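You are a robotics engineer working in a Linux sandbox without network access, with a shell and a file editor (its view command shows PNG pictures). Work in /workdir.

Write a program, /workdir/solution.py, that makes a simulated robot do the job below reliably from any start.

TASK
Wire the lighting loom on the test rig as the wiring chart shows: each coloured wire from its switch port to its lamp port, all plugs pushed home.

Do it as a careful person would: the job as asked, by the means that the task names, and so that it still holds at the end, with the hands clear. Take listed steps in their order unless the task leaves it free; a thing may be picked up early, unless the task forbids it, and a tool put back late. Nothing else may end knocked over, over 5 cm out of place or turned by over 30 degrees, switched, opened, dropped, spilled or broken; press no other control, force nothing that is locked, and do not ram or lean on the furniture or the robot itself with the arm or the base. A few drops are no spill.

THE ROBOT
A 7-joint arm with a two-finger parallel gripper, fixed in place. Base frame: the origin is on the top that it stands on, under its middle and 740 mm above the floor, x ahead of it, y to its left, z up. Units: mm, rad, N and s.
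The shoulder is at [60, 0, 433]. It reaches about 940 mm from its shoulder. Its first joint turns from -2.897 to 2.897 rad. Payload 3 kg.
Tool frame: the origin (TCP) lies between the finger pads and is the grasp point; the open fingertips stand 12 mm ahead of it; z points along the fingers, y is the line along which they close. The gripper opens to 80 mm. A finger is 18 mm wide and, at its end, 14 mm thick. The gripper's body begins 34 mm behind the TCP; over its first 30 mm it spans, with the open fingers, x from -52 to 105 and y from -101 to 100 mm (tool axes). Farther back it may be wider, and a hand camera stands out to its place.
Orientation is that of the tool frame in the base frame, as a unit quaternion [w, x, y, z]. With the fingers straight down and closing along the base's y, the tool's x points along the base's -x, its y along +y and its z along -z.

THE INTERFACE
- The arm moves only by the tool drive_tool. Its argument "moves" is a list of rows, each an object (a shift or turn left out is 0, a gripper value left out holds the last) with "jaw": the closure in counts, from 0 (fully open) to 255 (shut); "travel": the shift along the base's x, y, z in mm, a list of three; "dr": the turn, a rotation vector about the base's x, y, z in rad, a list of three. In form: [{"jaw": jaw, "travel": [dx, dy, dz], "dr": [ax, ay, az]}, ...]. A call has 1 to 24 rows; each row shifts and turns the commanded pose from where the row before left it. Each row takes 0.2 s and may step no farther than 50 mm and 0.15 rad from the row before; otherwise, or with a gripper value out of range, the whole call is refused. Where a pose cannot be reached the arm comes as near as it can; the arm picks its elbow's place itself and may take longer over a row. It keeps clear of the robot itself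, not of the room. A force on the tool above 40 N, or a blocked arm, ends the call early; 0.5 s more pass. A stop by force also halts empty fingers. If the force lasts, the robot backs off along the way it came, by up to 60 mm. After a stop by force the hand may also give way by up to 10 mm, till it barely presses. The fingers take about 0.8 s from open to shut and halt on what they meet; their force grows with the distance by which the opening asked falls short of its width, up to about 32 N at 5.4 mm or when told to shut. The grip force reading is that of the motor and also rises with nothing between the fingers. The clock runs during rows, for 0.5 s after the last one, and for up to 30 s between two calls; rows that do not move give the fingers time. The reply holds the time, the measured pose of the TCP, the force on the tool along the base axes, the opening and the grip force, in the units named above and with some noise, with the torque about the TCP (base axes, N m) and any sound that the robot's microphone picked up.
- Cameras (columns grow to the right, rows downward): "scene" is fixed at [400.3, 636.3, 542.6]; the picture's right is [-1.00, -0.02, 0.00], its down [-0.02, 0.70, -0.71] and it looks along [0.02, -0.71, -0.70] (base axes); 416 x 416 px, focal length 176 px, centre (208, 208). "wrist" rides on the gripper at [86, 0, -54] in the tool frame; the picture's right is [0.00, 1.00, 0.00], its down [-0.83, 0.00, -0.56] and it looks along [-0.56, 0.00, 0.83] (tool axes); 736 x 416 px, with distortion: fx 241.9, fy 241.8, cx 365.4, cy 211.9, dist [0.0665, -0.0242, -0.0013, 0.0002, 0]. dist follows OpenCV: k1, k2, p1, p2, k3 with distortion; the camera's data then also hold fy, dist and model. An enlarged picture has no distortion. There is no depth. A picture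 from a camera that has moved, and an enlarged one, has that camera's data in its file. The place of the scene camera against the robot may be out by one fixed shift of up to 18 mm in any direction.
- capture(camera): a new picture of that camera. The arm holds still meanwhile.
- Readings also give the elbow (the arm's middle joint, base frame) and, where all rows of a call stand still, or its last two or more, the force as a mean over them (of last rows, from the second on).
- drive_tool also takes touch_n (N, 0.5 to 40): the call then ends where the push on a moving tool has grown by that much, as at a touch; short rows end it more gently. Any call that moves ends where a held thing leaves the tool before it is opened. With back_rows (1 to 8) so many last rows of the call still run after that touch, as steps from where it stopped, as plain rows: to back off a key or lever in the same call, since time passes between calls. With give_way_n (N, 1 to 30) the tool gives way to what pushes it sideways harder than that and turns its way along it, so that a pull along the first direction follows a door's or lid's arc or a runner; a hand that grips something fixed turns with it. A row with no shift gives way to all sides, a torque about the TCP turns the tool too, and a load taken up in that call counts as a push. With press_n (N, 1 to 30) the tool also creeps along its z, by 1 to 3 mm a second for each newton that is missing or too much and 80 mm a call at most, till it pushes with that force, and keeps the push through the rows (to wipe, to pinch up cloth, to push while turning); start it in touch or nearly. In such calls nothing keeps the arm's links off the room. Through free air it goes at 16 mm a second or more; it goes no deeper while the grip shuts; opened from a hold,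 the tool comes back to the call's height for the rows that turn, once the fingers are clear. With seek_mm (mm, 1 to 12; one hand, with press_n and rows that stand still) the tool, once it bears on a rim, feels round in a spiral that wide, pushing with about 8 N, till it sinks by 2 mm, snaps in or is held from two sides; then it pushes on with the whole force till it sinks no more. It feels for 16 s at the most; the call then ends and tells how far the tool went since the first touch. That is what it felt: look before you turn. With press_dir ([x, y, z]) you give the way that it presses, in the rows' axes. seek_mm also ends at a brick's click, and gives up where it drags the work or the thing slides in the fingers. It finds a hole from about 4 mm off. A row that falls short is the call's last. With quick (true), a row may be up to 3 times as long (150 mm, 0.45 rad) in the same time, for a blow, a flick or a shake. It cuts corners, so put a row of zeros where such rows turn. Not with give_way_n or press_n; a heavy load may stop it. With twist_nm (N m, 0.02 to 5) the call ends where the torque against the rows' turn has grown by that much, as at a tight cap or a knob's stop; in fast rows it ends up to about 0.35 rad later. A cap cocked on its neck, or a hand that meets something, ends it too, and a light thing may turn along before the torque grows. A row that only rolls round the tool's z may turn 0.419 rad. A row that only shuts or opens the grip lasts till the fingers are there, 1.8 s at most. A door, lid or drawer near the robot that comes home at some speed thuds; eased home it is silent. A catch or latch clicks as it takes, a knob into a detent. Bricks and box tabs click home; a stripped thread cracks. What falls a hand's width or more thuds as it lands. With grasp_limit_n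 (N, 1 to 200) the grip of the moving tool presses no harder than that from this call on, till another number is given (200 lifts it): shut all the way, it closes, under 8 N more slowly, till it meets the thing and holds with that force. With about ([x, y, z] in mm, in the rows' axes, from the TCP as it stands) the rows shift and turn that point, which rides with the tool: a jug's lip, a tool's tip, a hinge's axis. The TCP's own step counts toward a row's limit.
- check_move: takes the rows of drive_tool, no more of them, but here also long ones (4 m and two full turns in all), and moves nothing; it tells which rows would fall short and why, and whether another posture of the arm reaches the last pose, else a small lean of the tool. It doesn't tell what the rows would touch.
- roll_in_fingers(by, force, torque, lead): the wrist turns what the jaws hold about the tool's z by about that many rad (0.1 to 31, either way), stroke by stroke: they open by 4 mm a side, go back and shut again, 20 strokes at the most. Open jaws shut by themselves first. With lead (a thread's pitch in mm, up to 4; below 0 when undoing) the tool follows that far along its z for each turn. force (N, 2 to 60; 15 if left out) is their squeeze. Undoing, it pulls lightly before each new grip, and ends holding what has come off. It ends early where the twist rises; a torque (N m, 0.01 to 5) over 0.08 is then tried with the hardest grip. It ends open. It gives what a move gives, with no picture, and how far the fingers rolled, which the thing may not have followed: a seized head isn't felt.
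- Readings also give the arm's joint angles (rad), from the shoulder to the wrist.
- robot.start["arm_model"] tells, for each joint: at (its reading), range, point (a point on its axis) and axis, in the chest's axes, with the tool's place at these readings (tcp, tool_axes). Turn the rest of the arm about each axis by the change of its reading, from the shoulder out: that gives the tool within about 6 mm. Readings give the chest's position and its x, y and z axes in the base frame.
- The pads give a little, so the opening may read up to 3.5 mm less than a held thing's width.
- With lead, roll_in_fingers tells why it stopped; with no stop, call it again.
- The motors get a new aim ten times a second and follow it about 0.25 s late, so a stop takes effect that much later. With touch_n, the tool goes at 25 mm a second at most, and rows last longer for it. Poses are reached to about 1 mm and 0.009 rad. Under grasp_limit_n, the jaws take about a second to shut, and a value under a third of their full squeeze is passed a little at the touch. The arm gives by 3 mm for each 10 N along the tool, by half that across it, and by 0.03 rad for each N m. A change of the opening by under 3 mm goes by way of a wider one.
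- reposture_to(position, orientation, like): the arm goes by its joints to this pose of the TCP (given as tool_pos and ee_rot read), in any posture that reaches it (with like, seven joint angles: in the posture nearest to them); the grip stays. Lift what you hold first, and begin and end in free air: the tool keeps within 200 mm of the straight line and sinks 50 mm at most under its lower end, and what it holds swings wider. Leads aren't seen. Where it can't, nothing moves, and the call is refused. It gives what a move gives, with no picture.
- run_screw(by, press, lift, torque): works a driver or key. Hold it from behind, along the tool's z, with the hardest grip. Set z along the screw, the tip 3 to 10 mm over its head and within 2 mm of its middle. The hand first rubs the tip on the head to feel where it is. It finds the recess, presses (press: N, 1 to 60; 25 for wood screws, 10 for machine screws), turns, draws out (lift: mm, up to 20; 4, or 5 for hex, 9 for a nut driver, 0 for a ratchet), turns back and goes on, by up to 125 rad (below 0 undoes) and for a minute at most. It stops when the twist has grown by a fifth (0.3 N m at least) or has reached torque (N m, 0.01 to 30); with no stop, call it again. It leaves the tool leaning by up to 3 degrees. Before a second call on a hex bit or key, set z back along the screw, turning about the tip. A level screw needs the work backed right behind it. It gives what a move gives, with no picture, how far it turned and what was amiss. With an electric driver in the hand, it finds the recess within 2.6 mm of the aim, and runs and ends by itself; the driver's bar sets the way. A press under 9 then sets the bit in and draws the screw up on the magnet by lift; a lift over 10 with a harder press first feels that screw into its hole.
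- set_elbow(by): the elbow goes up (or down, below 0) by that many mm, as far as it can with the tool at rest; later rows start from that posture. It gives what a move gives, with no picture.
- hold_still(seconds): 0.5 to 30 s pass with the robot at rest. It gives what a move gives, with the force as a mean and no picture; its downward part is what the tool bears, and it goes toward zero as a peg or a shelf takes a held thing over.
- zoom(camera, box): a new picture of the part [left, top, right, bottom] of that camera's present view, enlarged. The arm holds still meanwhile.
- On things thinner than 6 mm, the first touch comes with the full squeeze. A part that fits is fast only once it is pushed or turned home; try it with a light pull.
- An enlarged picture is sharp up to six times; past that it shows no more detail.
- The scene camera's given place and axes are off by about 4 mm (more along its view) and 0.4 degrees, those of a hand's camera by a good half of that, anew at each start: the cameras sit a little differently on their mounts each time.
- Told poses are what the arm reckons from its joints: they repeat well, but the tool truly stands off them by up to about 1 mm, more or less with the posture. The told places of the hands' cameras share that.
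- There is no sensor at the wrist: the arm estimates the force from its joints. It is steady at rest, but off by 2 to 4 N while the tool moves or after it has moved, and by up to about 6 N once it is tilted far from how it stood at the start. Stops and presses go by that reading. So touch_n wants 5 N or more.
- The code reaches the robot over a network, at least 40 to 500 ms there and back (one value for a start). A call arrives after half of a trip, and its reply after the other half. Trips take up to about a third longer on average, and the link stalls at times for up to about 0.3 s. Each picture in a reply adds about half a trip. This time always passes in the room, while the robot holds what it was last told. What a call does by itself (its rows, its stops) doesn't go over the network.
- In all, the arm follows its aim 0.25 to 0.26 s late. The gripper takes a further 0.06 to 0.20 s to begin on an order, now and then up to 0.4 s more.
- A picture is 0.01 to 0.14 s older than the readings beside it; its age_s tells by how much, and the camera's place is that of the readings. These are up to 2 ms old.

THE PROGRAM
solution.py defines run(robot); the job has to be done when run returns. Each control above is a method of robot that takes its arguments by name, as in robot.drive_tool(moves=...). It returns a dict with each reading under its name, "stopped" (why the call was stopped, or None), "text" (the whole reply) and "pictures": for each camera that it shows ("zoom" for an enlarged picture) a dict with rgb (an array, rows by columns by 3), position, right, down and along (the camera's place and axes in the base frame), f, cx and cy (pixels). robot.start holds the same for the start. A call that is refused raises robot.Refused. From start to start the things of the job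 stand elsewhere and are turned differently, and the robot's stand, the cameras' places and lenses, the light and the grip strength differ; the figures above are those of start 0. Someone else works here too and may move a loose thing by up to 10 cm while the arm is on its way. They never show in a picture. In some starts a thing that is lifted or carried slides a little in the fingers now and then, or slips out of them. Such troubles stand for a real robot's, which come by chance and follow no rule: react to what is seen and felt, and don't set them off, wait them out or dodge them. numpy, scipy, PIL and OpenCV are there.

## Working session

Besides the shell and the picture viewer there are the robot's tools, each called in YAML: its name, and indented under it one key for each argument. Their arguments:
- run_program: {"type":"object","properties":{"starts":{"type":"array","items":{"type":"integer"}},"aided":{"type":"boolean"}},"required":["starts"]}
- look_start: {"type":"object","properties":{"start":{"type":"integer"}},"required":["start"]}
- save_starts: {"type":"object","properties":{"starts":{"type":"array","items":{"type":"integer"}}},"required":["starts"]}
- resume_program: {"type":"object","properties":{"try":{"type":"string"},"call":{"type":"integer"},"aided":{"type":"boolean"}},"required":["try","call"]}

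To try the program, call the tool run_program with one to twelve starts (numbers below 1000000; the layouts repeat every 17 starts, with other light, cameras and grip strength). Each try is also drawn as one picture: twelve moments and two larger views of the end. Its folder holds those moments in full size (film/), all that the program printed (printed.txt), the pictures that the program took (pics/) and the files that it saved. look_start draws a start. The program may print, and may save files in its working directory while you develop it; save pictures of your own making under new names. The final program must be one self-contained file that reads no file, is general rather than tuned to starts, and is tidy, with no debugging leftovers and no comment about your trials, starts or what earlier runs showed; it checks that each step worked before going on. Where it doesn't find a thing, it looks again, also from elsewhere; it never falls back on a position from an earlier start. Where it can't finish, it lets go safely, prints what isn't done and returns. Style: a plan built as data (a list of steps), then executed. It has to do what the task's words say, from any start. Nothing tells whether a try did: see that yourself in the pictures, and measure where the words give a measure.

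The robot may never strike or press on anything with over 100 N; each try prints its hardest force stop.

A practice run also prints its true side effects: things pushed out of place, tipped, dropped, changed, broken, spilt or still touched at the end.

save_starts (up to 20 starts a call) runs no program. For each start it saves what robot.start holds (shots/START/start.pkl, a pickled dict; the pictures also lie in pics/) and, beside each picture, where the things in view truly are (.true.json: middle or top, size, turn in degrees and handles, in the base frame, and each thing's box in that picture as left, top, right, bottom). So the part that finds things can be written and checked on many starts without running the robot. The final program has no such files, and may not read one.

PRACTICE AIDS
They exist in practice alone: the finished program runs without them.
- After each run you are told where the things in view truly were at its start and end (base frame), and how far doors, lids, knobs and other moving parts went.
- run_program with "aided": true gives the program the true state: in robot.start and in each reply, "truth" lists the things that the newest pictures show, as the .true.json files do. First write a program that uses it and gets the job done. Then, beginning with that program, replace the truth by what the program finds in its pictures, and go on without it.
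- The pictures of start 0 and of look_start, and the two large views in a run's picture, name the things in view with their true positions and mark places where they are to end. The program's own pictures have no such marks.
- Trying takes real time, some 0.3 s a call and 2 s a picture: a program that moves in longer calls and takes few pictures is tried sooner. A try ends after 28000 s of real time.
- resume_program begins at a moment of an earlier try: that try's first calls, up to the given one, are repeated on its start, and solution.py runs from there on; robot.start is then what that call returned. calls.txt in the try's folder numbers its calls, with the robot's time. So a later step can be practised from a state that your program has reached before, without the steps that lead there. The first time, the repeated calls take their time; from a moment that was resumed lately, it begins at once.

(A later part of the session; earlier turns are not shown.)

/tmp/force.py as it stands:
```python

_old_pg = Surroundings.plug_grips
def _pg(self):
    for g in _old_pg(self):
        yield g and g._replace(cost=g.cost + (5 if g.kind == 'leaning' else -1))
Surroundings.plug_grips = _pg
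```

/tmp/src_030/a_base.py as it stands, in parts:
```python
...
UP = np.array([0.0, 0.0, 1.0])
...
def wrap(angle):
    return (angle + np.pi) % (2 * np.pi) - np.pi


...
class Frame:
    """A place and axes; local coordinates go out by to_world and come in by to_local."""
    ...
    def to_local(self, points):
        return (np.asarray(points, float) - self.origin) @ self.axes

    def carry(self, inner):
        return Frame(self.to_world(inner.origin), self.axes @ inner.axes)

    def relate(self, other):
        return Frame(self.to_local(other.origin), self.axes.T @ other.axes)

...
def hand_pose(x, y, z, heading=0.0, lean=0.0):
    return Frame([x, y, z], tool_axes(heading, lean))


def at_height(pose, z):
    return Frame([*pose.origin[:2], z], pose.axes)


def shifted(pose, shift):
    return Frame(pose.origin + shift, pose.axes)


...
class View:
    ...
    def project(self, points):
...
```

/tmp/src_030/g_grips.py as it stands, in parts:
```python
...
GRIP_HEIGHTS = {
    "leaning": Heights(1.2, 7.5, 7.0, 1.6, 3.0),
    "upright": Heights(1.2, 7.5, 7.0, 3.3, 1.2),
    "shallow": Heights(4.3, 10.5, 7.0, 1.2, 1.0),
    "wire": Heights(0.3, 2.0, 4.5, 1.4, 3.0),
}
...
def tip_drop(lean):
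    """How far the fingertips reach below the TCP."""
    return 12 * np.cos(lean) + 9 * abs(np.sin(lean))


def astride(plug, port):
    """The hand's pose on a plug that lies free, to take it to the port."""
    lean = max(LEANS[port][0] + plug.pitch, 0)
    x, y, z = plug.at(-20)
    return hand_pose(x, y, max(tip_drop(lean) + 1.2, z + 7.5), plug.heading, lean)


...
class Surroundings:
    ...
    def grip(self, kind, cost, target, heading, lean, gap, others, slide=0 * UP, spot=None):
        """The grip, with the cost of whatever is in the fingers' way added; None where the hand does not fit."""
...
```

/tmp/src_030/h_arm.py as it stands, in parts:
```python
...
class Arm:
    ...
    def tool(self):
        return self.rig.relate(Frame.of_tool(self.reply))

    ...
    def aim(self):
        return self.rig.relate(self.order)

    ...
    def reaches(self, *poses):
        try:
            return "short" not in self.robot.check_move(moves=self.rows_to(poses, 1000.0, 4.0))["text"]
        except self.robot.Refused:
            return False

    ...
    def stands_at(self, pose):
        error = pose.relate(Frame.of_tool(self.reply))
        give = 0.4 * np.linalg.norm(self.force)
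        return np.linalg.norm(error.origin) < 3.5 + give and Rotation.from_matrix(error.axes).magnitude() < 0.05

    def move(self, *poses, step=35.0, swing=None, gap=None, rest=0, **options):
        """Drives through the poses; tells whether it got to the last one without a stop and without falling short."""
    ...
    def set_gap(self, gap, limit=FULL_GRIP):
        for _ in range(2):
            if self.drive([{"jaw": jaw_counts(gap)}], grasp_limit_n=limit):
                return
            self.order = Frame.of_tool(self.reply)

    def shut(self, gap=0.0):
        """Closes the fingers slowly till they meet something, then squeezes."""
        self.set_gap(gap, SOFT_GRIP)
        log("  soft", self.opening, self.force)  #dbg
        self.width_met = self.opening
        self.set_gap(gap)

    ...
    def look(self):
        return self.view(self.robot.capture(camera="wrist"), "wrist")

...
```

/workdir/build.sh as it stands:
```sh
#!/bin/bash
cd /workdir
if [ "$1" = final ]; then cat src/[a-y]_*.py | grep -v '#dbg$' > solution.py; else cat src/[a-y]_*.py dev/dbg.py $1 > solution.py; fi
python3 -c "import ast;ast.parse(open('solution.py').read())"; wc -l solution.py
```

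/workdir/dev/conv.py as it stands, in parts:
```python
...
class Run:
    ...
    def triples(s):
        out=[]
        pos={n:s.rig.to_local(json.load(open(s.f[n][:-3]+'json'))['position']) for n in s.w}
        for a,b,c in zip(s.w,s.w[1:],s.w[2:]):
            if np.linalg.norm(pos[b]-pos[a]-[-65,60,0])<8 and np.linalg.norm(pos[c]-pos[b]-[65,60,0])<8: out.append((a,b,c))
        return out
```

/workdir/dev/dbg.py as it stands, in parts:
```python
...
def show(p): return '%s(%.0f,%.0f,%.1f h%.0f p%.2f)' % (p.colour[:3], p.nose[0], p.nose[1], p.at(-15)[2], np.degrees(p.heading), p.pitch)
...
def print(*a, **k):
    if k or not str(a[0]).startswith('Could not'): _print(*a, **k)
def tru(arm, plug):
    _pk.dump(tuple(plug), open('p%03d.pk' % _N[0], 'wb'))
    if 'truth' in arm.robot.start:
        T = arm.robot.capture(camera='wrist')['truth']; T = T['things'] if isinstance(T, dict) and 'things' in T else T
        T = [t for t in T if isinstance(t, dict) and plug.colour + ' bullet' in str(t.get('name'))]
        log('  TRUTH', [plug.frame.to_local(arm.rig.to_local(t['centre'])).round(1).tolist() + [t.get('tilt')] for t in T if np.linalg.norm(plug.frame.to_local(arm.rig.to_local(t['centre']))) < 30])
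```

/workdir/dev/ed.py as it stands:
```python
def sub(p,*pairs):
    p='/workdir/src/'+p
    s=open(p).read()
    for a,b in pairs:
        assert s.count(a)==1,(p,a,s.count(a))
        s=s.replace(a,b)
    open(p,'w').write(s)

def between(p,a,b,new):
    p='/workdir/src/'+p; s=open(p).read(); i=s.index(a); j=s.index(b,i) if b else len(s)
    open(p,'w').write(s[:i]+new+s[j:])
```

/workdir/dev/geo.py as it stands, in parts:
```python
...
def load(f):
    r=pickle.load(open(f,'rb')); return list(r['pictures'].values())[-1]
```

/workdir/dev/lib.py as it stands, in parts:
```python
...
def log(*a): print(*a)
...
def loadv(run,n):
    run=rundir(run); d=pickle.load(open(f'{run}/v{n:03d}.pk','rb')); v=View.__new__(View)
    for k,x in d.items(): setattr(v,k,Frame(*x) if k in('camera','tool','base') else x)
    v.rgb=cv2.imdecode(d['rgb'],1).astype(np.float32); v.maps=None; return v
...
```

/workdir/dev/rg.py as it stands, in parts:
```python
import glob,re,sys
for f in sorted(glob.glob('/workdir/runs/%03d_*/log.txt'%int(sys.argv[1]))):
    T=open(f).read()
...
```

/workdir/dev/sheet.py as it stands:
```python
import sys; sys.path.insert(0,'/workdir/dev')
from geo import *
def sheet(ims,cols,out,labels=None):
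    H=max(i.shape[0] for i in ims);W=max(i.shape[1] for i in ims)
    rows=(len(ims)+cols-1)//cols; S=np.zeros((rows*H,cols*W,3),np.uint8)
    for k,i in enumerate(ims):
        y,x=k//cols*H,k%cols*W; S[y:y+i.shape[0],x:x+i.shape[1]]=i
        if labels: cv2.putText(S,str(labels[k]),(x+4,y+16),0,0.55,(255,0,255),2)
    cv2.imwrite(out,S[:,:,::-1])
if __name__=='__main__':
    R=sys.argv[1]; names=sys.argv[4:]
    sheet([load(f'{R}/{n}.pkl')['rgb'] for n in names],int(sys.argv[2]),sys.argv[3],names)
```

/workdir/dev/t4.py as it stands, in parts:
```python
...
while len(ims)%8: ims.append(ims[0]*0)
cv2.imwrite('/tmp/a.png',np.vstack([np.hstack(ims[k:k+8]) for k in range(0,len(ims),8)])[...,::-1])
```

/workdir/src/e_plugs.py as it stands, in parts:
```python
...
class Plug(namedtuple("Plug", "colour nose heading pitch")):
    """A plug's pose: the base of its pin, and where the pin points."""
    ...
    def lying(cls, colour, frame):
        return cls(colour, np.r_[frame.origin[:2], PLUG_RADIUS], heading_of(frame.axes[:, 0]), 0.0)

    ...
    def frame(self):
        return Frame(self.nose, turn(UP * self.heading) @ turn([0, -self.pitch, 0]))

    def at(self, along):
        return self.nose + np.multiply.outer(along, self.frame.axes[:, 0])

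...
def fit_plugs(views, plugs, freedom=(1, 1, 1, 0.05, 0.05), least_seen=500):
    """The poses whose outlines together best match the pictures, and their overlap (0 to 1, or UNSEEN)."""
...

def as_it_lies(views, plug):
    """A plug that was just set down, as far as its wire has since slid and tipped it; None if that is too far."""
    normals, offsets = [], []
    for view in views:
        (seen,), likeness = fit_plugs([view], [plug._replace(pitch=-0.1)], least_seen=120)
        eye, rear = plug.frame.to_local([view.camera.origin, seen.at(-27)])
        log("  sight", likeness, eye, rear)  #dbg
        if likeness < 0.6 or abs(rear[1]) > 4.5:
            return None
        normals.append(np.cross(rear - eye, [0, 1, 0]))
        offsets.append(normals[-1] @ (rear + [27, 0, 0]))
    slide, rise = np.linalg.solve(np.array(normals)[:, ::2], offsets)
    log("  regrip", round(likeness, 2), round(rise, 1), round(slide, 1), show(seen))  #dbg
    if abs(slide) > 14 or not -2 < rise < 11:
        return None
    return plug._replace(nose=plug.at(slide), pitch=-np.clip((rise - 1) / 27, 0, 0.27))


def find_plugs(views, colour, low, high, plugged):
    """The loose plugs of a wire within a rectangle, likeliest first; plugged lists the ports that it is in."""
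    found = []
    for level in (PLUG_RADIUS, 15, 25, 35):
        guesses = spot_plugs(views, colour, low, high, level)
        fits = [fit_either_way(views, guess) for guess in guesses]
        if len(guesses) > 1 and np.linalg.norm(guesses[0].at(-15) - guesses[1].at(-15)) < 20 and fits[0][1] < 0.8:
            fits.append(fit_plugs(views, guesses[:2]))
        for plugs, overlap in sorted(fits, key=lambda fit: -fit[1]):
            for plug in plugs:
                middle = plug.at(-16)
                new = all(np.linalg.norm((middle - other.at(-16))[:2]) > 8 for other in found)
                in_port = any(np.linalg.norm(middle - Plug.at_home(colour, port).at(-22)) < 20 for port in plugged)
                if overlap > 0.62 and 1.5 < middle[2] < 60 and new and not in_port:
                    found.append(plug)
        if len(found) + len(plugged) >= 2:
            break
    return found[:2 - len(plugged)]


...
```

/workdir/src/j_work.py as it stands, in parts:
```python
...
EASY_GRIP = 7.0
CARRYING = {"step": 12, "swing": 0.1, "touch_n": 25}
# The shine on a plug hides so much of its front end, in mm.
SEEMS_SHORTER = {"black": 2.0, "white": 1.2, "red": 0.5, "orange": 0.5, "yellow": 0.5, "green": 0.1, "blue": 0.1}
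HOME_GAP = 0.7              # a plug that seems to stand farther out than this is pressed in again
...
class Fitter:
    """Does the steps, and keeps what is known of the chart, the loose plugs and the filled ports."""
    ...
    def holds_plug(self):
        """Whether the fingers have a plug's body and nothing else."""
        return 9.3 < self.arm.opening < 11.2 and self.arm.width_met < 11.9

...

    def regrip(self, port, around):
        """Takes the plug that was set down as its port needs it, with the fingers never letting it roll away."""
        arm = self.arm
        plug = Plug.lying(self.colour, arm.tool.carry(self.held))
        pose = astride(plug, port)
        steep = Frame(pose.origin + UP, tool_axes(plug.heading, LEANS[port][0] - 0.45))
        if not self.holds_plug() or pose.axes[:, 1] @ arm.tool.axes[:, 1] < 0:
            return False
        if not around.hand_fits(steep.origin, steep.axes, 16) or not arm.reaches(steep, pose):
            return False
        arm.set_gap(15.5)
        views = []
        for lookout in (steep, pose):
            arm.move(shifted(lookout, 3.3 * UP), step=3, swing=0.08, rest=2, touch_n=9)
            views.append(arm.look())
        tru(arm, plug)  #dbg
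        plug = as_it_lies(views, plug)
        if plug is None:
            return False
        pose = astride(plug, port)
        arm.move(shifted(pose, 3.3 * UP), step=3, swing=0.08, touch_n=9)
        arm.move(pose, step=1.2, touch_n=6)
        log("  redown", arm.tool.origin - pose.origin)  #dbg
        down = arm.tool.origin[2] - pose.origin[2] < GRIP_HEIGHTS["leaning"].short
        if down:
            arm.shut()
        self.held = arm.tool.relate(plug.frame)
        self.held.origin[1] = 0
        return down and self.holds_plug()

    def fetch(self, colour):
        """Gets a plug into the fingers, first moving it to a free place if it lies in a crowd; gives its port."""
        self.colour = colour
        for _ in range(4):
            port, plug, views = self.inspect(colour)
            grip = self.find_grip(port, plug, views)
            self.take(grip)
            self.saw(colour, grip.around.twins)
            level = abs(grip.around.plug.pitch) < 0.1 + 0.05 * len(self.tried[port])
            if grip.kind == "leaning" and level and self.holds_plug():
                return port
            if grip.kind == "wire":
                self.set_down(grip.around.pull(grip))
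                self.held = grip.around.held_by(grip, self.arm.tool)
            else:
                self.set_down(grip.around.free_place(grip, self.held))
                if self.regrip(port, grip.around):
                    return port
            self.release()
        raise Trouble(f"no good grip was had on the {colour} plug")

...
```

```bash
cd /workdir/dev; cat > t6.py <<'E'
from lib import *
import re
ims=[]
for d in sorted(glob.glob('/workdir/runs/031_*')):
    T=open(d+'/log.txt').read()
    for f in sorted(glob.glob(d+'/p[0-9]*.pk')):
        n=int(f[-6:-3]); plug=Plug(*pickle.load(open(f,'rb'))); tr=eval(re.search(r'\[%d\]   TRUTH (.*)'%n,T)[1])[0]
        v=loadv(d,n); s=loadv(d,n-1)
        (a,),la=fit_plugs([v],[plug._replace(pitch=-0.1)],least_seen=120)
        (b,),lb=fit_plugs([v],[plug],freedom=(2,1,0,.1,0),least_seen=120)
        (c,),lc=fit_plugs([s],[plug],freedom=(2,1,0,.1,0),least_seen=120)
        eye,rear=plug.frame.to_local([v.camera.origin,a.at(-27)]); sl=eye[0]+(rear[0]-eye[0])*(1.4-eye[2])/(rear[2]-eye[2])+27
        L=lambda p:plug.frame.to_local(p.at(-7.7))[:2]+[7.7,0]
        print(n,plug.colour[:3],'T %5.1f %5.1f %d'%(tr[0]+7.7,tr[1],tr[3]),'| free %.2f p%5.2f h%5.2f ray %5.1f'%(la,a.pitch,wrap(a.heading-plug.heading),sl),'| flat %.2f %5.1f %5.1f h%5.2f'%(lb,*L(b),wrap(b.heading-plug.heading)),'| steep %5.1f %5.1f'%tuple(L(c)))
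        px=v.project(plug.at(-20)).astype(int); im=cv2.resize((v.rgb[px[1]-35:px[1]+45,px[0]-32:px[0]+32]*1.3).clip(0,255).astype(np.uint8),None,fx=2.1,fy=2.1); cv2.putText(im,'%d %.0f'%(n,tr[0]+7.7),(2,12),0,.45,(255,0,255),1); ims.append(im)
cv2.imwrite('/tmp/a.png',np.vstack([np.hstack(ims[k:k+11]) for k in range(0,33,11)])[...,::-1])
E
python3 t6.py
```

```text
25 bla T   3.9  -1.9 90 | free 0.89 p-0.15 h-0.07 ray  -1.9 | flat 0.86  -1.5  -1.8 h-0.13 | steep   1.4  -1.3
31 bla T   3.9  -2.4 90 | free 0.88 p-0.12 h-0.10 ray  -1.9 | flat 0.86  -1.3  -2.0 h-0.15 | steep   1.8  -4.2
42 blu T   0.1   1.1 90 | free 0.84 p-0.19 h-0.02 ray  -2.2 | flat 0.79  -3.1  -0.6 h 0.03 | steep  -1.8  -0.3
49 blu T   2.4  -1.3 90 | free 0.85 p-0.17 h-0.04 ray   1.2 | flat 0.81   1.2  -1.5 h-0.05 | steep   1.2  -1.6
56 gre T   0.9   1.7 90 | free 0.91 p-0.28 h-0.01 ray  -0.0 | flat 0.72 -10.6  -0.6 h 0.04 | steep  -3.9   0.0
76 red T   1.4   0.5 89 | free 0.89 p-0.09 h-0.01 ray   0.8 | flat 0.86   1.6  -0.5 h 0.01 | steep  -0.2   0.0
83 red T   4.5   1.0 90 | free 0.90 p-0.05 h-0.04 ray   3.2 | flat 0.89   5.5   0.2 h-0.04 | steep   3.3   0.5
90 yel T   0.7   0.6 90 | free 0.89 p-0.11 h 0.01 ray  -1.6 | flat 0.86  -1.1  -0.4 h 0.04 | steep  -0.8  -0.3
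97 yel T   3.7  -0.8 90 | free 0.90 p-0.07 h-0.01 ray   0.9 | flat 0.88   2.2  -2.0 h-0.00 | steep   1.7  -1.3
104 whi T   1.2   0.8 90 | free 0.92 p 0.01 h 0.00 ray  -1.4 | flat 0.92   2.3  -0.7 h 0.00 | steep   1.3  -0.3
111 whi T   8.3   7.7 90 | free 0.89 p-0.06 h 0.17 ray   8.0 | flat 0.90  10.0   6.0 h 0.18 | steep   4.5   2.6
119 whi T   1.0   0.4 85 | free 0.90 p-0.07 h 0.05 ray   3.5 | flat 0.89   4.9  -0.0 h 0.07 | steep   1.7   0.1
126 ora T   1.1   0.2 90 | free 0.88 p-0.14 h-0.01 ray   1.6 | flat 0.82   1.5  -0.7 h 0.02 | steep  -0.3   0.1
151 ora T   4.4   3.3 87 | free 0.95 p-0.13 h 0.31 ray   6.5 | flat 0.92   2.8   2.6 h 0.39 | steep   0.1   4.7
198 ora T   1.2  -0.0 94 | free 0.87 p-0.01 h-0.05 ray  -1.2 | flat 0.87   0.8  -0.6 h-0.05 | steep   0.3  -0.9
21 red T   0.5  -1.1 89 | free 0.89 p-0.14 h-0.02 ray   1.0 | flat 0.86   0.8  -2.3 h 0.01 | steep   0.7  -2.4
28 red T  10.0  -3.5 99 | free 0.93 p 0.06 h-0.29 ray  10.6 | flat 0.90  15.6  -3.0 h-0.23 | steep   5.7  -4.8
39 ora T  -0.2   2.2 88 | free 0.90 p-0.12 h 0.11 ray   1.5 | flat 0.86   1.8   1.7 h 0.18 | steep  -0.6   0.8
46 ora T   6.6  -4.5 90 | free 0.94 p-0.09 h-0.34 ray   8.2 | flat 0.94   8.2  -6.5 h-0.40 | steep   5.0  -6.3
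78 gre T   5.6   1.5 90 | free 0.89 p-0.30 h-0.05 ray   6.7 | flat 0.71  -4.1   0.4 h-0.02 | steep   2.1   0.9
101 yel T   2.1  -3.6 90 | free 0.91 p-0.05 h-0.25 ray   2.4 | flat 0.92   3.3  -4.5 h-0.30 | steep   2.3  -3.0
107 yel T   1.3  -3.7 90 | free 0.93 p-0.06 h-0.30 ray   1.8 | flat 0.91   2.7  -4.4 h-0.34 | steep   1.6  -3.3
118 yel T   0.8  -1.1 90 | free 0.91 p-0.09 h-0.04 ray   0.5 | flat 0.88   1.2  -1.9 h-0.03 | steep   1.0  -1.9
130 whi T   1.7  -3.2 90 | free 0.86 p-0.02 h-0.24 ray   2.4 | flat 0.86   4.9  -2.6 h-0.25 | steep   1.0  -2.7
136 whi T   3.3  -3.0 90 | free 0.87 p-0.04 h-0.28 ray   5.2 | flat 0.88   7.0  -3.1 h-0.32 | steep   1.0  -2.9
150 bla T  -0.8  -0.0 90 | free 0.87 p-0.18 h 0.01 ray   4.5 | flat 0.73  -9.3  -1.2 h 0.05 | steep  -0.9   0.5
157 bla T   6.3  -6.4 90 | free 0.93 p-0.16 h-0.29 ray   5.0 | flat 0.93   5.1  -8.2 h-0.51 | steep   1.8  -8.3
163 bla T  10.7  -8.8 96 | free 0.90 p-0.02 h-0.39 ray   9.1 | flat 0.90  10.6  -8.3 h-0.41 | steep   3.9  -4.1
187 blu T   0.0   0.6 90 | free 0.85 p-0.16 h-0.02 ray  -0.1 | flat 0.80  -1.0  -0.4 h-0.01 | steep   0.1  -0.5
194 blu T  10.4  -7.4 90 | free 0.94 p-0.15 h-0.24 ray  12.0 | flat 0.90  12.7  -9.4 h-0.35 | steep   5.2  -5.3
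200 blu T   7.8  -6.4 90 | free 0.94 p-0.09 h-0.26 ray   8.1 | flat 0.93   9.6  -7.9 h-0.31 | steep   3.1  -4.6
206 blu T   9.1  -5.1 90 | free 0.96 p-0.12 h-0.19 ray  11.1 | flat 0.91  12.3  -6.9 h-0.26 | steep   6.1  -5.1
212 blu T   7.1  -4.0 90 | free 0.95 p-0.08 h-0.16 ray   7.4 | flat 0.93   8.2  -5.5 h-0.18 | steep   4.7  -4.3
```

View /tmp/a.png

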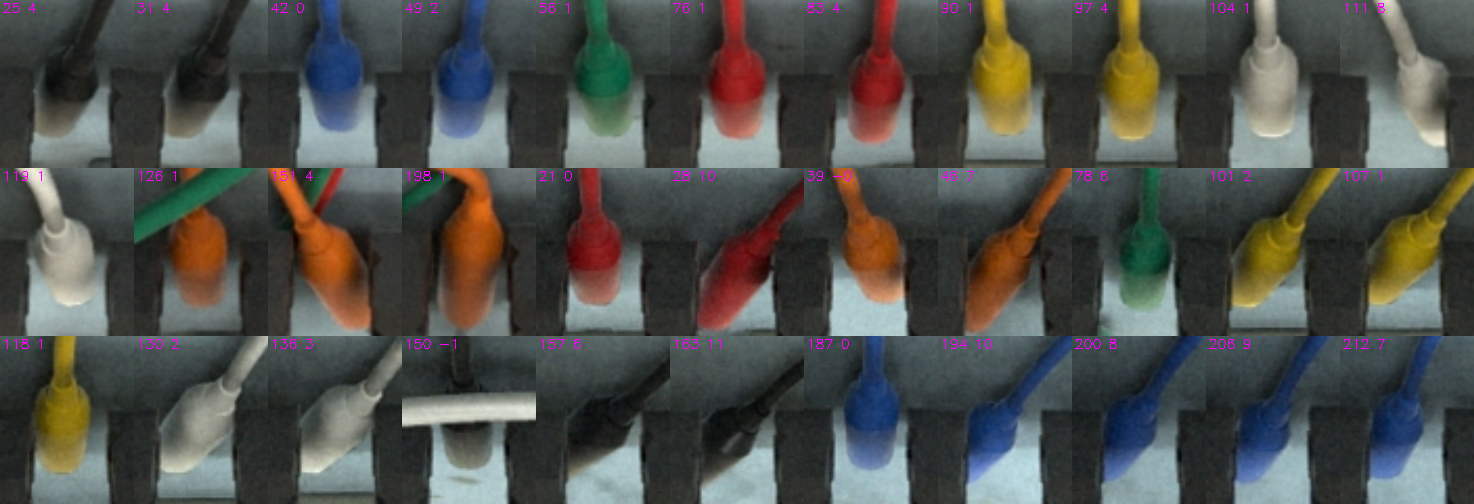

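```bash
cd /workdir; for a in "27_start93 110" "27_start93 124" "27_start95 169" "28_start92 135" "28_start92 142" "28_start101 114" "28_start98 87"; do set -- $a; echo "== $a"; grep -B8 -A4 "^\[$2\]   regrip" runs/0$1/log.txt | grep "inspect\|regrip\|redown\|soft" | cut -c1-90; done; for n in 28 46 101 107 130 136 157 163 194 200 206 212; do grep -A5 "^\[$n\]   regrip" runs/031_start92/log.txt | grep "redown\|soft" | cut -c1-36 | tr '\n' ' '; echo; done; for n in 25 31 111 151 198; do grep -A5 "^\[$n\]   regrip" runs/031_start112/log.txt | grep "redown\|soft" | cut -c1-36 | tr '\n' ' '; echo; done
```

```text
== 27_start93 110
[108] inspect yel(-87,-17,8.2 h75 p-0.25)
[109]   soft 10.9 [ 0.6  0.6 -0.7]
[110]   regrip 0.94 4.8 -0.9 yel(-74,68,11.9 h20 p0.11)
[110]   redown [-0.2  0.1  0. ]
[110]   soft 10.9 [ 0.1 -0.6 -0.2]
== 27_start93 124
[114] inspect
[122] inspect yel(-58,-166,10.2 h-2 p-0.35)
[123]   soft 10.6 [ 0.1 -0.3 -0.4]
[124]   regrip 0.91 4.8 2.7 yel(-60,-173,7.5 h-3 p-0.29)
[124]   redown [0.3 0.  0.3]
[124]   soft 10.9 [0.8 0.9 0.4]
== 27_start95 169
[167] inspect bla(-89,148,9.7 h45 p-0.43)
[168]   soft 11.4 [-0.4 -2.3 -0.4]
[169]   regrip 0.85 9.6 -0.3 bla(-75,146,11.3 h-4 p-0.28)
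[169]   redown [-0.3 -0.1 -0.3]
[169]   soft 11.5 [ 2.5 -1.1 -1.1]
== 28_start92 135
[133] inspect blu(-77,110,8.5 h66 p0.32)
[134]   soft 10.8 [2.1 0.1 0. ]
[135]   regrip 0.93 2.1 -2.6 blu(-64,111,5.9 h14 p-0.21)
[135]   redown [ 0.2 -0.5 -0.3]
[135]   soft 10.8 [ 0.4 -1.   0.1]
== 28_start92 142
[140] inspect blu(-82,108,8.2 h51 p0.29)
[141]   soft 11.2 [ 2.2 -0.6  0.1]
[142]   regrip 0.85 0.6 -2.2 blu(-64,91,10.2 h15 p0.20)
[142]   redown [-0.  -0.1  0.4]
[142]   soft 10.8 [1.3 0.8 1.3]
== 28_start101 114
[105]   soft 2.0 [ 0.3  2.  -0.1]
[108] inspect gre(-245,-90,6.5 h15 p-0.02) gre(-180,-76,6.5 h42 p0.01)
[113]   soft 10.6 [ 2.5  2.1 -4. ]
[114]   regrip 0.89 -0.3 -1.5 gre(-134,-63,3.8 h9 p-0.27)
[114]   redown [-0.2 -0.7  0.1]
[114]   soft 10.6 [-1.3  1.1 -0.6]
== 28_start98 87
[82] inspect ora(-80,-345,5.8 h-7 p-0.00) ora(-63,-273,5.7 h1 p0.03)
[86]   soft 10.6 [ 1.3 -0.6  0.5]
[87]   regrip 0.92 0.1 -2.1 ora(-61,-173,5.0 h5 p-0.19)
[87]   redown [-0.2 -0.7 -0.1]
[87]   soft 11.0 [ 0.7 -1.4  1.5]
[28]   redown [-0.   0.5  2.2] 
[46]   redown [-0.  -0.7  0.4] [46]   soft 10.8 [0.8 0.1 0.5] 
[101]   redown [0.1 0.3 3.4] 
[107]   redown [-0.9  0.4  3.1] 
[130]   redown [0.2 0.2 3.1] 
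[136]   redown [-0.2  0.1  2.8] 
[157]   redown [-0.5 -0.3  3.2] 
[163]   redown [-0.2 -0.7  1.4] [163]   soft 10.4 [ 2.8 -0.2  4.3] 
[194]   redown [0.1 0.4 3.3] 
[200]   redown [-0.5 -0.1  3.4] 
[206]   redown [0.3 0.5 3.3] 
[212]   redown [0.1 0.3 3.2] 
[29]   soft 10.6 [-1.2  0.4 -0.3] 
[35]   soft 10.6 [-0.6 -0.1  1.9] 
[111]   redown [ 0.2 -0.5 -0.8] [111]   soft 10.8 [-1.3 -0.4  0.4] 
[151]   redown [0.2 0.2 0.1] [151]   soft 10.8 [-1.  -0.6 -0.1] 
[198]   redown [ 0.3 -0.1  1.8] 
```

```bash
cd /workdir; cat > /tmp/e.py <<'E'
import sys; sys.path.insert(0,'/workdir/dev')
from ed import *
between('e_plugs.py','def as_it_lies(','def find_plugs(','''def as_it_lies(view, plug, tips_up):
    """A plug that was just set down, as its wire has slid it along or lifted its rear; None if it has got away."""
    (seen,), likeness = fit_plugs([view], [plug._replace(pitch=-0.1)], least_seen=120)
    eye, rear = plug.frame.to_local([view.camera.origin, seen.at(-27)]) - [-27, 0, 1.3]
    sight = rear - eye
    slide, rise = rear[0] - rear[2] * sight[0] / sight[2], rear[2] - rear[0] * sight[2] / sight[0]
    log("  regrip", round(likeness, 2), round(slide, 1), round(rear[1], 1), show(seen), tips_up)  #dbg
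    if likeness < 0.6 or abs(rear[1]) > 4.5:
        return None
    if tips_up and 0 < rise < 11:
        return plug._replace(pitch=-min(rise / 27, 0.27))
    return plug._replace(nose=plug.at(slide)) if -5 < slide < 13 else None


''')
between('j_work.py','    def regrip(','    def fetch(','''    def regrip(self, port, grip):
        """Takes the plug that was set down as its port needs it, with the fingers never letting it roll away."""
        arm = self.arm
        plug = Plug.lying(self.colour, arm.tool.carry(self.held))
        pose = astride(plug, port)
        if not self.holds_plug() or pose.axes[:, 1] @ arm.tool.axes[:, 1] < 0 or not arm.reaches(pose):
            return False
        arm.set_gap(14)
        arm.move(at_height(arm.aim, tip_drop(grip.lean) + 1.5), pose, rest=2, **FEELING)
        view = arm.look()
        tru(arm, plug)  #dbg
        plug = as_it_lies(view, plug, tips_up=grip.around.plug.pitch < -0.15)
        if plug is None:
            return False
        pose = astride(plug, port)
        arm.move(pose, **FEELING)
        log("  redown", arm.tool.origin - pose.origin)  #dbg
        down = arm.tool.origin[2] - pose.origin[2] < GRIP_HEIGHTS["leaning"].short
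        in_place = down and arm.stands_at(arm.rig.carry(pose))
        if in_place:
            arm.shut()
        self.held = arm.tool.relate(plug.frame)
        self.held.origin[1] = 0
        return in_place and self.holds_plug()

''')
sub('j_work.py',('self.regrip(port, grip.around)','self.regrip(port, grip)'),
('''CARRYING = {"step": 12, "swing": 0.1, "touch_n": 25}
''','''CARRYING = {"step": 12, "swing": 0.1, "touch_n": 25}
FEELING = {"step": 1.5, "swing": 0.08, "touch_n": 6}
'''))
E
python3 /tmp/e.py; ./build.sh /tmp/force.py; cat > dev/rg.py <<'E'
import glob,re,sys
for f in sorted(glob.glob('/workdir/runs/%03d_*/log.txt'%int(sys.argv[1]))):
    T=open(f).read()
    for blk in re.split(r'\n(?=\[\d+\] grip )',T)[1:]:
        if ' regrip ' not in blk: continue
        m=re.search(r'grip (\w+) cost \S+ \[\s*(\S+).*skew (\S+) lean (\S+)',blk)
        tr=re.search(r'TRUTH (.*)',blk); rg=re.search(r'\[(\d+)\]   regrip (\S+ \S+ \S+ ...)\S+ (\S+) \S+ (.)',blk); rd=re.search(r'redown \[.*\s(\S+?)\s*\]',blk)
        nx=re.search(r'(no snap|pushed \w+) \[.*?\]|LAID ...|TROUBLE.*',blk)
        print(f.split('start')[1].split('/')[0],rg[1],m[1][0],m[2],m[3],m[4],tr[1] if tr else '','|',*rg.groups()[1:],rd and rd[1],nx[0] if nx else '')
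E
```

```text
1857 solution.py
```

run_program:
  starts: [92,112]
  aided: true

```text
start 92: the program ran to its end; ended at 1308 s after 735 calls; force stops 0; side effects: none; picture: runs/032_start92/film.png
truly, at the start (base frame, mm): blue wire middle [546.0, 438.0, 2.0]; blue bullet plug middle [653.0, 356.0, 6.0], turned -136.0 degrees; blue bullet plug middle [623.0, 327.0, 6.0], turned -136.0 degrees; black wire middle [468.0, 362.0, 2.0]; black bullet plug middle [564.0, 273.0, 6.0], turned -153.0 degrees; black bullet plug middle [530.0, 239.0, 6.0], turned -141.0 degrees; white wire middle [605.0, 304.0, 3.0]; white bullet plug middle [645.0, 179.0, 6.0], turned -168.0 degrees; white bullet plug middle [603.0, 171.0, 6.0], turned -168.0 degrees; yellow wire middle [512.0, 252.0, 2.0]; yellow bullet plug middle [572.0, 130.0, 6.0], turned -163.0 degrees; yellow bullet plug middle [531.0, 121.0, 6.0], turned -160.0 degrees; green wire middle [411.0, 193.0, 3.0]; green bullet plug middle [497.0, 86.0, 6.0], turned -147.0 degrees; green bullet plug middle [482.0, 87.0, 6.0], turned -145.0 degrees; red wire middle [391.0, 135.0, 3.0]
truly, at the end (base frame, mm): blue wire middle [637.0, 291.0, 20.0]; blue bullet plug middle [793.0, 275.0, 40.0], turned -135.0 degrees; blue bullet plug middle [652.0, 133.0, 40.0], turned -135.0 degrees; black wire middle [621.0, 286.0, 18.0]; black bullet plug middle [736.0, 218.0, 40.0], turned -135.0 degrees; black bullet plug middle [680.0, 161.0, 40.0], turned -135.0 degrees; white wire middle [599.0, 247.0, 18.0]; white bullet plug middle [765.0, 246.0, 40.0], turned -135.0 degrees; white bullet plug middle [595.0, 77.0, 40.0], turned -135.0 degrees; yellow wire middle [459.0, 106.0, 18.0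]; yellow bullet plug middle [623.0, 105.0, 40.0], turned -135.0 degrees; yellow bullet plug middle [457.0, -61.0, 40.0], turned -135.0 degrees; green wire middle [385.0, 20.0, 21.0]; green bullet plug middle [567.0, 48.0, 40.0], turned -135.0 degrees; green bullet plug middle [379.0, -139.0, 40.0], turned -135.0 degrees; red wire middle [408.0, 62.0, 14.0]
All seven wires are plugged in as the chart shows.

start 112: the program ran to its end; ended at 1027 s after 620 calls; force stops 0; side effects: none; picture: runs/032_start112/film.png
truly, at the start (base frame, mm): blue wire middle [588.0, 413.0, 3.0]; blue bullet plug middle [709.0, 351.0, 6.0], turned -127.0 degrees; blue bullet plug middle [683.0, 319.0, 6.0], turned -127.0 degrees; black wire middle [662.0, 377.0, 2.0]; black bullet plug middle [721.0, 256.0, 6.0], turned -162.0 degrees; black bullet plug middle [681.0, 243.0, 6.0], turned -162.0 degrees; white wire middle [453.0, 284.0, 2.0]; white bullet plug middle [568.0, 213.0, 6.0], turned -131.0 degrees; white bullet plug middle [540.0, 181.0, 6.0], turned -131.0 degrees; yellow wire middle [446.0, 180.0, 2.0]; yellow bullet plug middle [565.0, 117.0, 6.0], turned -127.0 degrees; yellow bullet plug middle [539.0, 83.0, 6.0], turned -127.0 degrees; green wire middle [368.0, 133.0, 2.0]; green bullet plug middle [488.0, 73.0, 6.0], turned -125.0 degrees; green bullet plug middle [465.0, 39.0, 6.0], turned -129.0 degrees; red wire middle [314.0, 127.0, 3.0]
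truly, at the end (base frame, mm): blue wire middle [638.0, 292.0, 18.0]; blue bullet plug middle [793.0, 275.0, 40.0], turned -135.0 degrees; blue bullet plug middle [652.0, 133.0, 40.0], turned -135.0 degrees; black wire middle [634.0, 294.0, 15.0]; black bullet plug middle [736.0, 218.0, 40.0], turned -135.0 degrees; black bullet plug middle [680.0, 161.0, 40.0], turned -135.0 degrees; white wire middle [597.0, 243.0, 20.0]; white bullet plug middle [765.0, 246.0, 40.0], turned -135.0 degrees; white bullet plug middle [595.0, 77.0, 40.0], turned -135.0 degrees; yellow wire middle [478.0, 99.0, 23.0]; yellow bullet plug middle [623.0, 105.0, 40.0], turned -135.0 degrees; yellow bullet plug middle [457.0, -61.0, 40.0], turned -135.0 degrees; green wire middle [410.0, -41.0, 34.0]; green bullet plug middle [567.0, 48.0, 40.0], turned -135.0 degrees; green bullet plug middle [379.0, -139.0, 40.0], turned -135.0 degrees; red wire middle [417.0, 43.0, 18.0]
All seven wires are plugged in as the chart shows.
```

```bash
cd /workdir; python3 dev/rg.py 32
```

```text
112 24 u -18. 0.15 0.00 [[-3.2, -1.3, 0.5, 90]] | 0.91 -4.5 0.4 bla h-3 F [24 pushed True [-3.1  0.6 -0.7]
112 30 s -10. 0.00 0.00 [[-7.0, 0.5, 0.5, 90]] | 0.87 -2.5 -0.9 blu h-1 F [30 pushed True [-2.   0.9  0.1]
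112 36 u -18. 0.00 0.00 [[-2.6, -0.7, 0.5, 90]] | 0.86 2.8 -0.2 blu h-2 F [36 pushed True [-2.6  0.4  0.1]
112 42 u -18. 0.00 0.00 [[-6.8, 1.0, 0.5, 90]] | 0.92 -1.4 -0.6 gre h-1 F [42 pushed True [-1.4  0.1 -0.2]
112 48 u -18. 0.00 0.00 [[-3.9, 0.6, 0.5, 90]] | 0.88 2.2 -0.3 gre h-1 F [48 pushed True [-0.9  0.5 -0.2]
112 54 u -2. 0.00 0.00 [[-6.8, 1.3, 0.5, 90]] | 0.89 -0.5 -0.5 red h-0 F [54 pushed True [-1.4  0.6 -0.2]
112 60 u -18. 0.30 0.00 [[-4.3, -0.0, 0.5, 90]] | 0.89 1.1 0.3 red h-2 F [60 pushed True [-1.6  0.2 -0.6]
112 66 u -18. 0.00 0.00 [[-6.2, 1.6, 0.5, 90]] | 0.89 -1.1 -0.1 yel h-1 F [66 pushed True [-1.9  0.3 -0.2]
112 72 u -18. 0.15 0.00 [[-2.3, -0.6, 0.5, 90]] | 0.9 1.1 -0.9 yel h-1 F [72 pushed True [-1.7  0.6 -0.4]
112 78 u -18. 0.00 0.00 [[-6.4, 0.2, 0.5, 90]] | 0.91 -1.1 -0.3 whi h-0 F [78 pushed True [-1.8  0.4 -0.3]
112 84 u -18. 0.00 0.00 [[-0.1, 3.6, 0.5, 90]] | 0.87 5.5 0.2 whi h6 F [84 pushed True [-3.7  0.8 -0.4]
112 94 s -18. 0.00 0.00 [] | 0.91 3.0 -2.1 ora h7 F [94 pushed True [-2.2  0.2  0. ]
112 101 u -18. 0.15 0.00 [[-5.8, -0.5, 0.5, 90]] | 0.89 0.6 0.4 ora h-6 F [101 no snap [-2.7  0.2 -0.6]
112 108 s -18. 0.00 0.00 [[-4.6, 0.5, 0.5, 90]] | 0.89 -0.4 -1.3 ora h3 F [108 pushed True [-1.5  0.5 -0.5]
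92 20 u -18. 0.00 0.00 [[-7.8, -1.7, 0.5, 88]] | 0.87 0.3 -2.7 red h1 F [20 pushed True [0.3 0.7 0.8]
92 26 u -18. 0.45 0.00 [[0.9, -3.7, 0.5, 90]] | 0.93 9.7 0.8 red h-13 F [26 pushed True [-3.3  0.8 -0.6]
92 32 u -18. 0.00 -0.50 [[-6.2, 2.3, 0.5, 88]] | 0.91 4.9 -1.5 ora h7 F [32 pushed True [-1.   0.3  0. ]
92 38 u -18. 0.15 -0.50 [[-4.6, -5.4, 0.5, 90]] | 0.92 5.4 -0.2 ora h-20 F [38 pushed True [-2.1  0.2 -0.4]
92 51 u -18. 0.00 0.00 [[-5.0, 0.5, 0.5, 90]] | 0.92 1.9 0.2 gre h-1 F [51 pushed True [-1.8  0.8 -0.2]
92 81 u -18. 0.00 0.00 [[-4.1, 0.9, 0.5, 90]] | 0.86 4.0 0.9 gre h-3 F [81 pushed True [-1.6  0.7 -0.1]
92 87 u -18. 0.15 0.00 [[-2.6, -1.9, 0.5, 90]] | 0.91 5.8 2.4 yel h-13 F [87 pushed True [-3.6  0.9 -0.6]
92 93 u -18. 0.00 0.00 [[-6.5, -0.5, 0.5, 90]] | 0.91 -0.2 -0.6 yel h-2 F [93 pushed True [-1.7  0.8  0. ]
92 104 u -18. 0.15 0.00 [[-3.5, -2.5, 1.5, 90]] | 0.9 7.7 1.7 whi h-12 F [104 pushed True [-3.8  0.8 -0.5]
92 110 s -18. 0.00 0.00 [[-11.6, 0.2, 0.5, 87]] | 0.93 -5.1 0.1 bla h-2 F None LAID bla
92 115 u -18. 0.00 0.00 [[-9.3, 0.5, 0.5, 87]] | 0.93 -3.5 -0.5 bla h-0 F [115 pushed True [-2.8  1.1 -0.1]
92 121 s -17. 0.00 0.00 [[6.5, -6.4, 0.5, 91]] | 0.87 6.6 0.2 bla h-17 F [121 LAID bla
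92 126 u -18. 0.00 0.00 [[-2.3, -3.1, 2.5, 93]] | 0.94 2.5 1.3 bla h-11 F [126 pushed True [-4.6  0.8 -1.3]
92 132 u -18. 0.00 0.00 [[-9.3, 1.4, 0.5, 90]] | 0.87 -0.7 0.3 blu h-0 F [132 pushed True [ 0.3  0.9 -0.1]
92 141 s -18. 0.00 0.00 [[7.4, -6.1, 0.5, 90]] | 0.71 5.5 0.3 blu h-11 F [141 LAID blu
92 153 u -18. 0.00 0.00 [[-0.6, -4.0, 0.5, 90]] | 0.91 7.8 0.1 blu h-13 F [153 pushed True [-4.   0.8 -0.7]
```

```bash
cd /workdir; sed -i 's/- \[-27, 0, 1.3\]/- [-27, 0, 0.6]/' src/e_plugs.py; cd dev; cat > t2.py <<'E'
from conv import *
R=Run(sys.argv[1]); ims=[]; a,b=int(sys.argv[2]),int(sys.argv[3])
N=sorted([t[1] for t in R.triples()]+[n for n in R.w+R.z if a<=n<=b and R.v(n).tool.origin[2]<60])
for n in [n for n in N if a<=n<=b]:
    v=R.v(n); im=cv2.resize((v.rgb[20:330,130:600] if n in R.w else v.rgb).astype(np.uint8),(500,330)); cv2.putText(im,str(n),(2,22),0,.8,(255,0,255),2); ims.append(cv2.resize(im,(380,250),interpolation=cv2.INTER_AREA))
while len(ims)%4: ims.append(ims[0]*0)
cv2.imwrite('/tmp/a.png',np.vstack([np.hstack(ims[k:k+4]) for k in range(0,len(ims),4)])[...,::-1])
E
python3 t2.py 30:131 345 567
```

```text
(no output)
```

View /tmp/a.png

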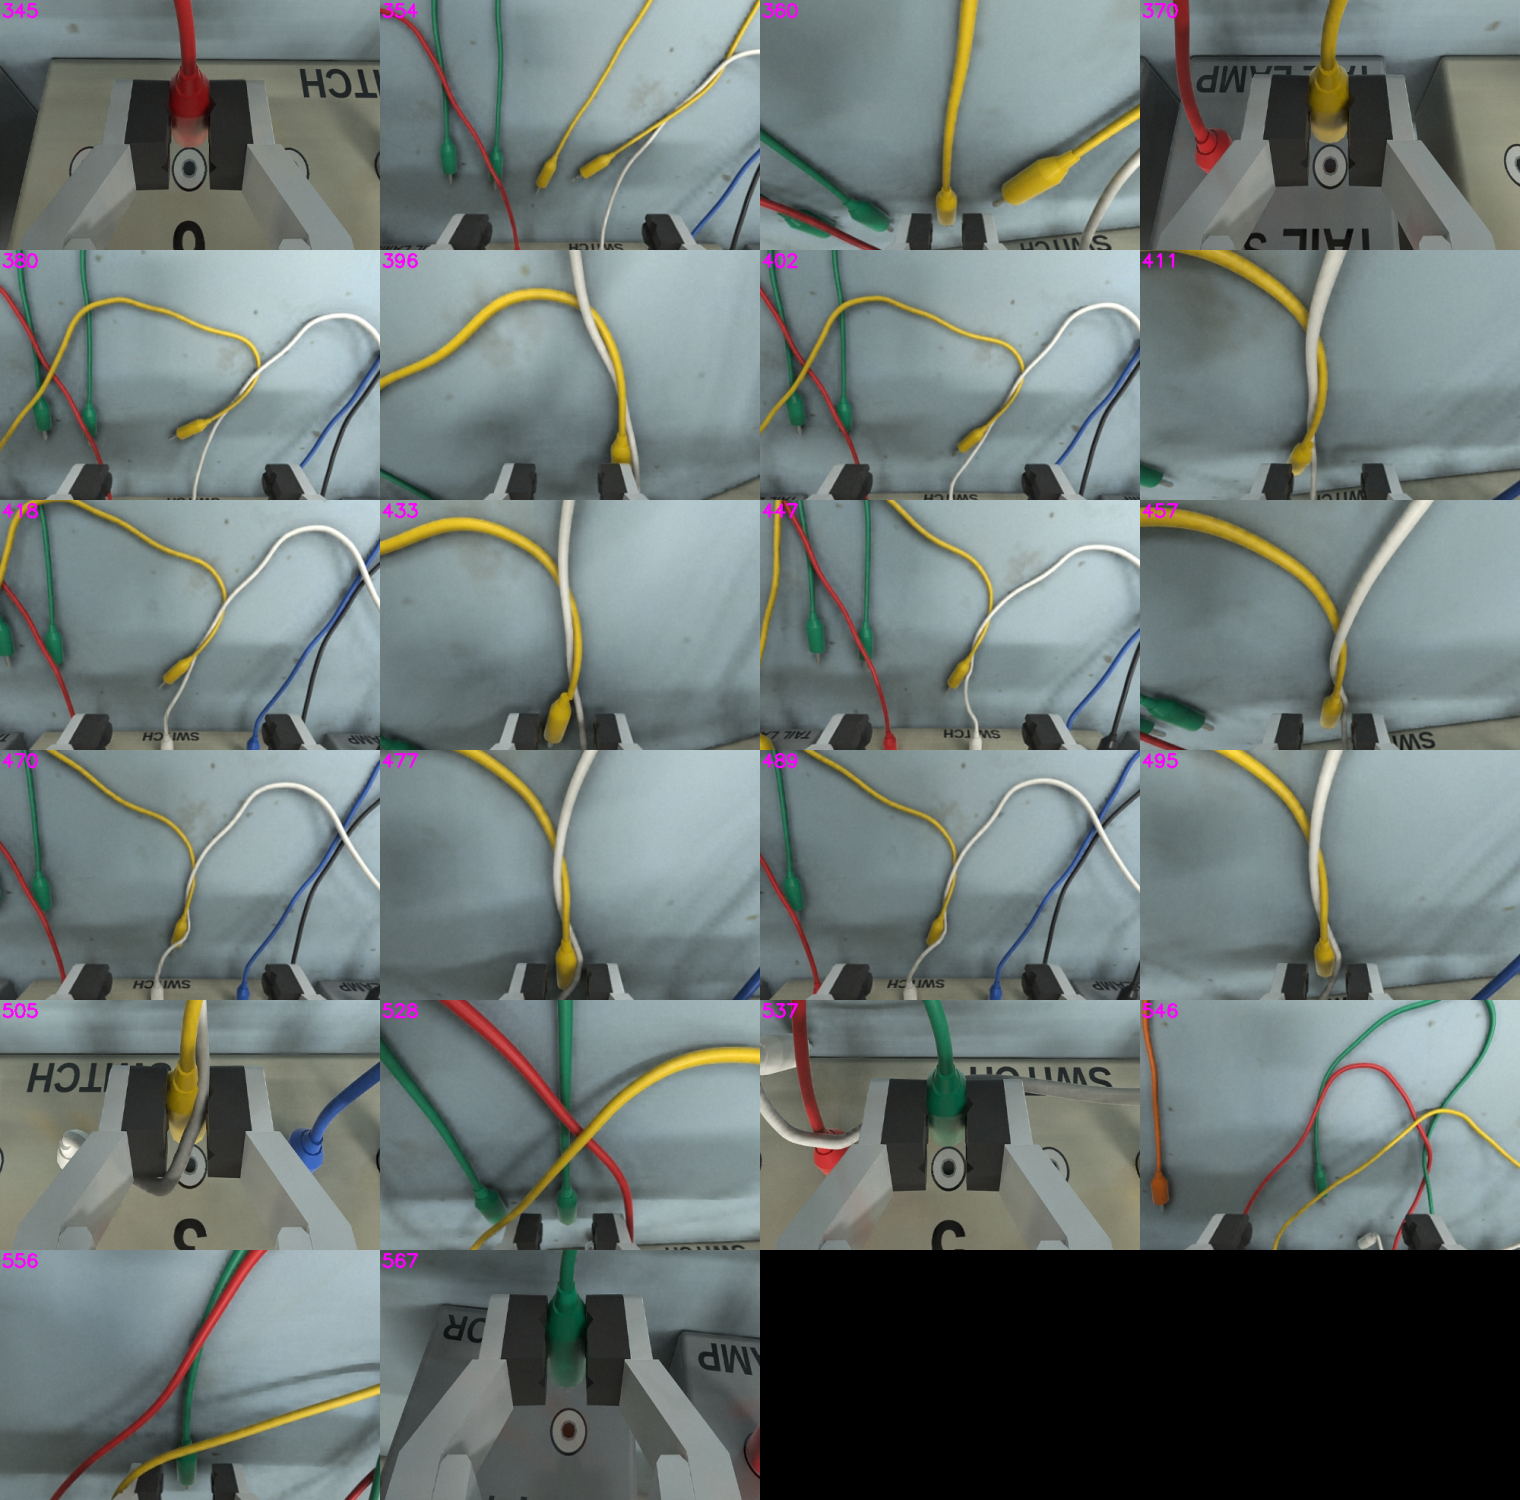

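```bash
cd /workdir; grep zoom runs/030_start131/calls.txt | sed -n 11p; N=$(grep zoom runs/030_start131/calls.txt | sed -n 11p | cut -d' ' -f1); sed -n "$((N)),$((N+12))p" runs/030_start131/calls.txt; cd dev; python3 - <<'E'
from conv import *
R=Run('30:131')
open('/tmp/res_head.py','w').write(f'''

def setup(robot):
    robot.start.setdefault('pictures', {{}})
    robot.start['pictures']['wrist'] = robot.capture(camera='wrist')['pictures']['wrist']
    robot.start.setdefault('arm_model', dict(point=[[60,0,0]])); robot.start.setdefault('chest position', [0,0,433])
    f = Fitter(robot)
    f.arm.rig = Frame({R.rig.origin.tolist()}, {R.rig.axes.tolist()})
    f.arm.mount = Frame({R.mount.origin.tolist()}, {R.mount.axes.tolist()})
    return f, f.arm
''')
E
cat /tmp/res_head.py > /tmp/res.py; cat >> /tmp/res.py <<'E'
def run(robot):
    f, arm = setup(robot)
    def see(t):
        arm.look(); print(t, arm.tool.origin, arm.force, arm.opening, dict(arm.heard))
    see('start')
    arm.move(shifted(arm.tool, [0.5, 0, 0])); arm.set_gap(19); see('open')
    for k in range(2):
        arm.move(shifted(arm.aim, -17 * arm.aim.axes[:, 2]), step=12); see('back')
    arm.move(shifted(arm.aim, 25 * UP), step=12); see('up')
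    arm.move(shifted(arm.aim, 25 * UP), step=12); see('up')
    arm.move(hand_pose(-45, 20, 130, lean=-0.15), gap=80); see('look')
E
cd ..; ./build.sh /tmp/res.py; cat dev/vw.py
```

```text
456 728.3 s zoom
456 728.3 s zoom
457 729.9 s drive_tool
458 733.1 s drive_tool
459 734.0 s drive_tool
460 735.4 s drive_tool
461 736.8 s drive_tool
462 738.9 s drive_tool
463 739.8 s drive_tool
464 740.8 s drive_tool
465 742.1 s drive_tool
466 743.2 s drive_tool
467 743.4 s capture
468 745.3 s drive_tool
1872 solution.py
from lib import *
ims=[];lab=[]
W=int(os.environ.get('W',520))
for a in sys.argv[1:]:
    r,ns=a.split('=')
    for n in ns.split(','):
        im=loadv(r,int(n)).rgb.astype(np.uint8); s=min(W/im.shape[1],W*0.566/im.shape[0])
        ims.append(cv2.resize(im,None,fx=s,fy=s,interpolation=cv2.INTER_AREA)); lab.append(f'{r}={n}')
sheet(ims,1560//W,'/tmp/a.png',lab)
```

resume_program:
  try: "030_start131"
  call: 458

```text
start 131: the program ran to its end; ended at 744 s after 15 calls; force stops 2, the hardest at 46 N; side effects: none; picture: runs/033_start131/film.png
truly, at the start (base frame, mm): blue wire middle [761.0, -54.0, 3.0]; blue bullet plug middle [845.0, -158.0, 6.0], turned -151.0 degrees; blue bullet plug middle [809.0, -182.0, 6.0], turned -151.0 degrees; black wire middle [718.0, 36.0, 2.0]; black bullet plug middle [733.0, -96.0, 6.0], turned 174.0 degrees; black bullet plug middle [690.0, -97.0, 6.0], turned 178.0 degrees; white wire middle [582.0, -34.0, 3.0]; white bullet plug middle [653.0, -150.0, 6.0], turned -156.0 degrees; white bullet plug middle [617.0, -162.0, 6.0], turned -161.0 degrees; yellow wire middle [537.0, -1.0, 3.0]; yellow bullet plug middle [544.0, -132.0, 6.0], turned -179.0 degrees; yellow bullet plug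 middle [519.0, -135.0, 6.0], turned 178.0 degrees; green wire middle [476.0, 10.0, 2.0]; green bullet plug middle [473.0, -125.0, 6.0], turned 170.0 degrees; green bullet plug middle [432.0, -117.0, 6.0], turned 170.0 degrees; red wire middle [395.0, -48.0, 2.0]
truly, at the end (base frame, mm): blue wire middle [761.0, -96.0, 17.0]; blue bullet plug middle [855.0, -215.0, 40.0], turned -180.0 degrees; blue bullet plug middle [655.0, -216.0, 40.0], turned 180.0 degrees; black wire middle [764.0, -96.0, 17.0]; black bullet plug middle [775.0, -216.0, 40.0], turned 180.0 degrees; black bullet plug middle [695.0, -216.0, 40.0], turned 180.0 degrees; white wire middle [673.0, -147.0, 32.0]; white bullet plug middle [815.0, -216.0, 40.0], turned -180.0 degrees; white bullet plug middle [556.0, -211.0, 14.0], turned 73.0 degrees; yellow wire middle [514.0, -103.0, 19.0]; yellow bullet plug middle [615.0, -212.0, 40.0], turned -180.0 degrees; yellow bullet plug middle [380.0, -216.0, 40.0], turned 180.0 degrees; green wire middle [476.0, 10.0, 2.0]; green bullet plug middle [473.0, -125.0, 6.0], turned 170.0 degrees; green bullet plug middle [432.0, -117.0, 6.0], turned 170.0 degrees; red wire middle [416.0, -90.0, 18.0]
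start [-26.5  40.   46.8] [-20.9  -5.8   1.1] 10.3 {}
open [-28.   39.5  46. ] [-3.2  0.2 -1.1] 19.4 {'snap': 0, 'pop': 0}
back [-25.4  38.8  58.9] [-10.8  -2.7 -10. ] 19.7 {'snap': 0, 'pop': 0}
back [-30.3  37.   71.2] [ -9.4  -2.6 -18.9] 19.8 {'snap': 0, 'pop': 0}
up [-30.9  33.8  88.7] [-11.4  -4.3 -31.5] 20.2 {'snap': 0, 'pop': 0}
up [-34.   29.6  85.2] [ -7.2   0.2 -18.4] 19.6 {'snap': 0, 'pop': 0}
look [-36.1  31.   96.5] [-0.8  0.8 -0.6] 59.9 {'snap': 0, 'pop': 1}
```

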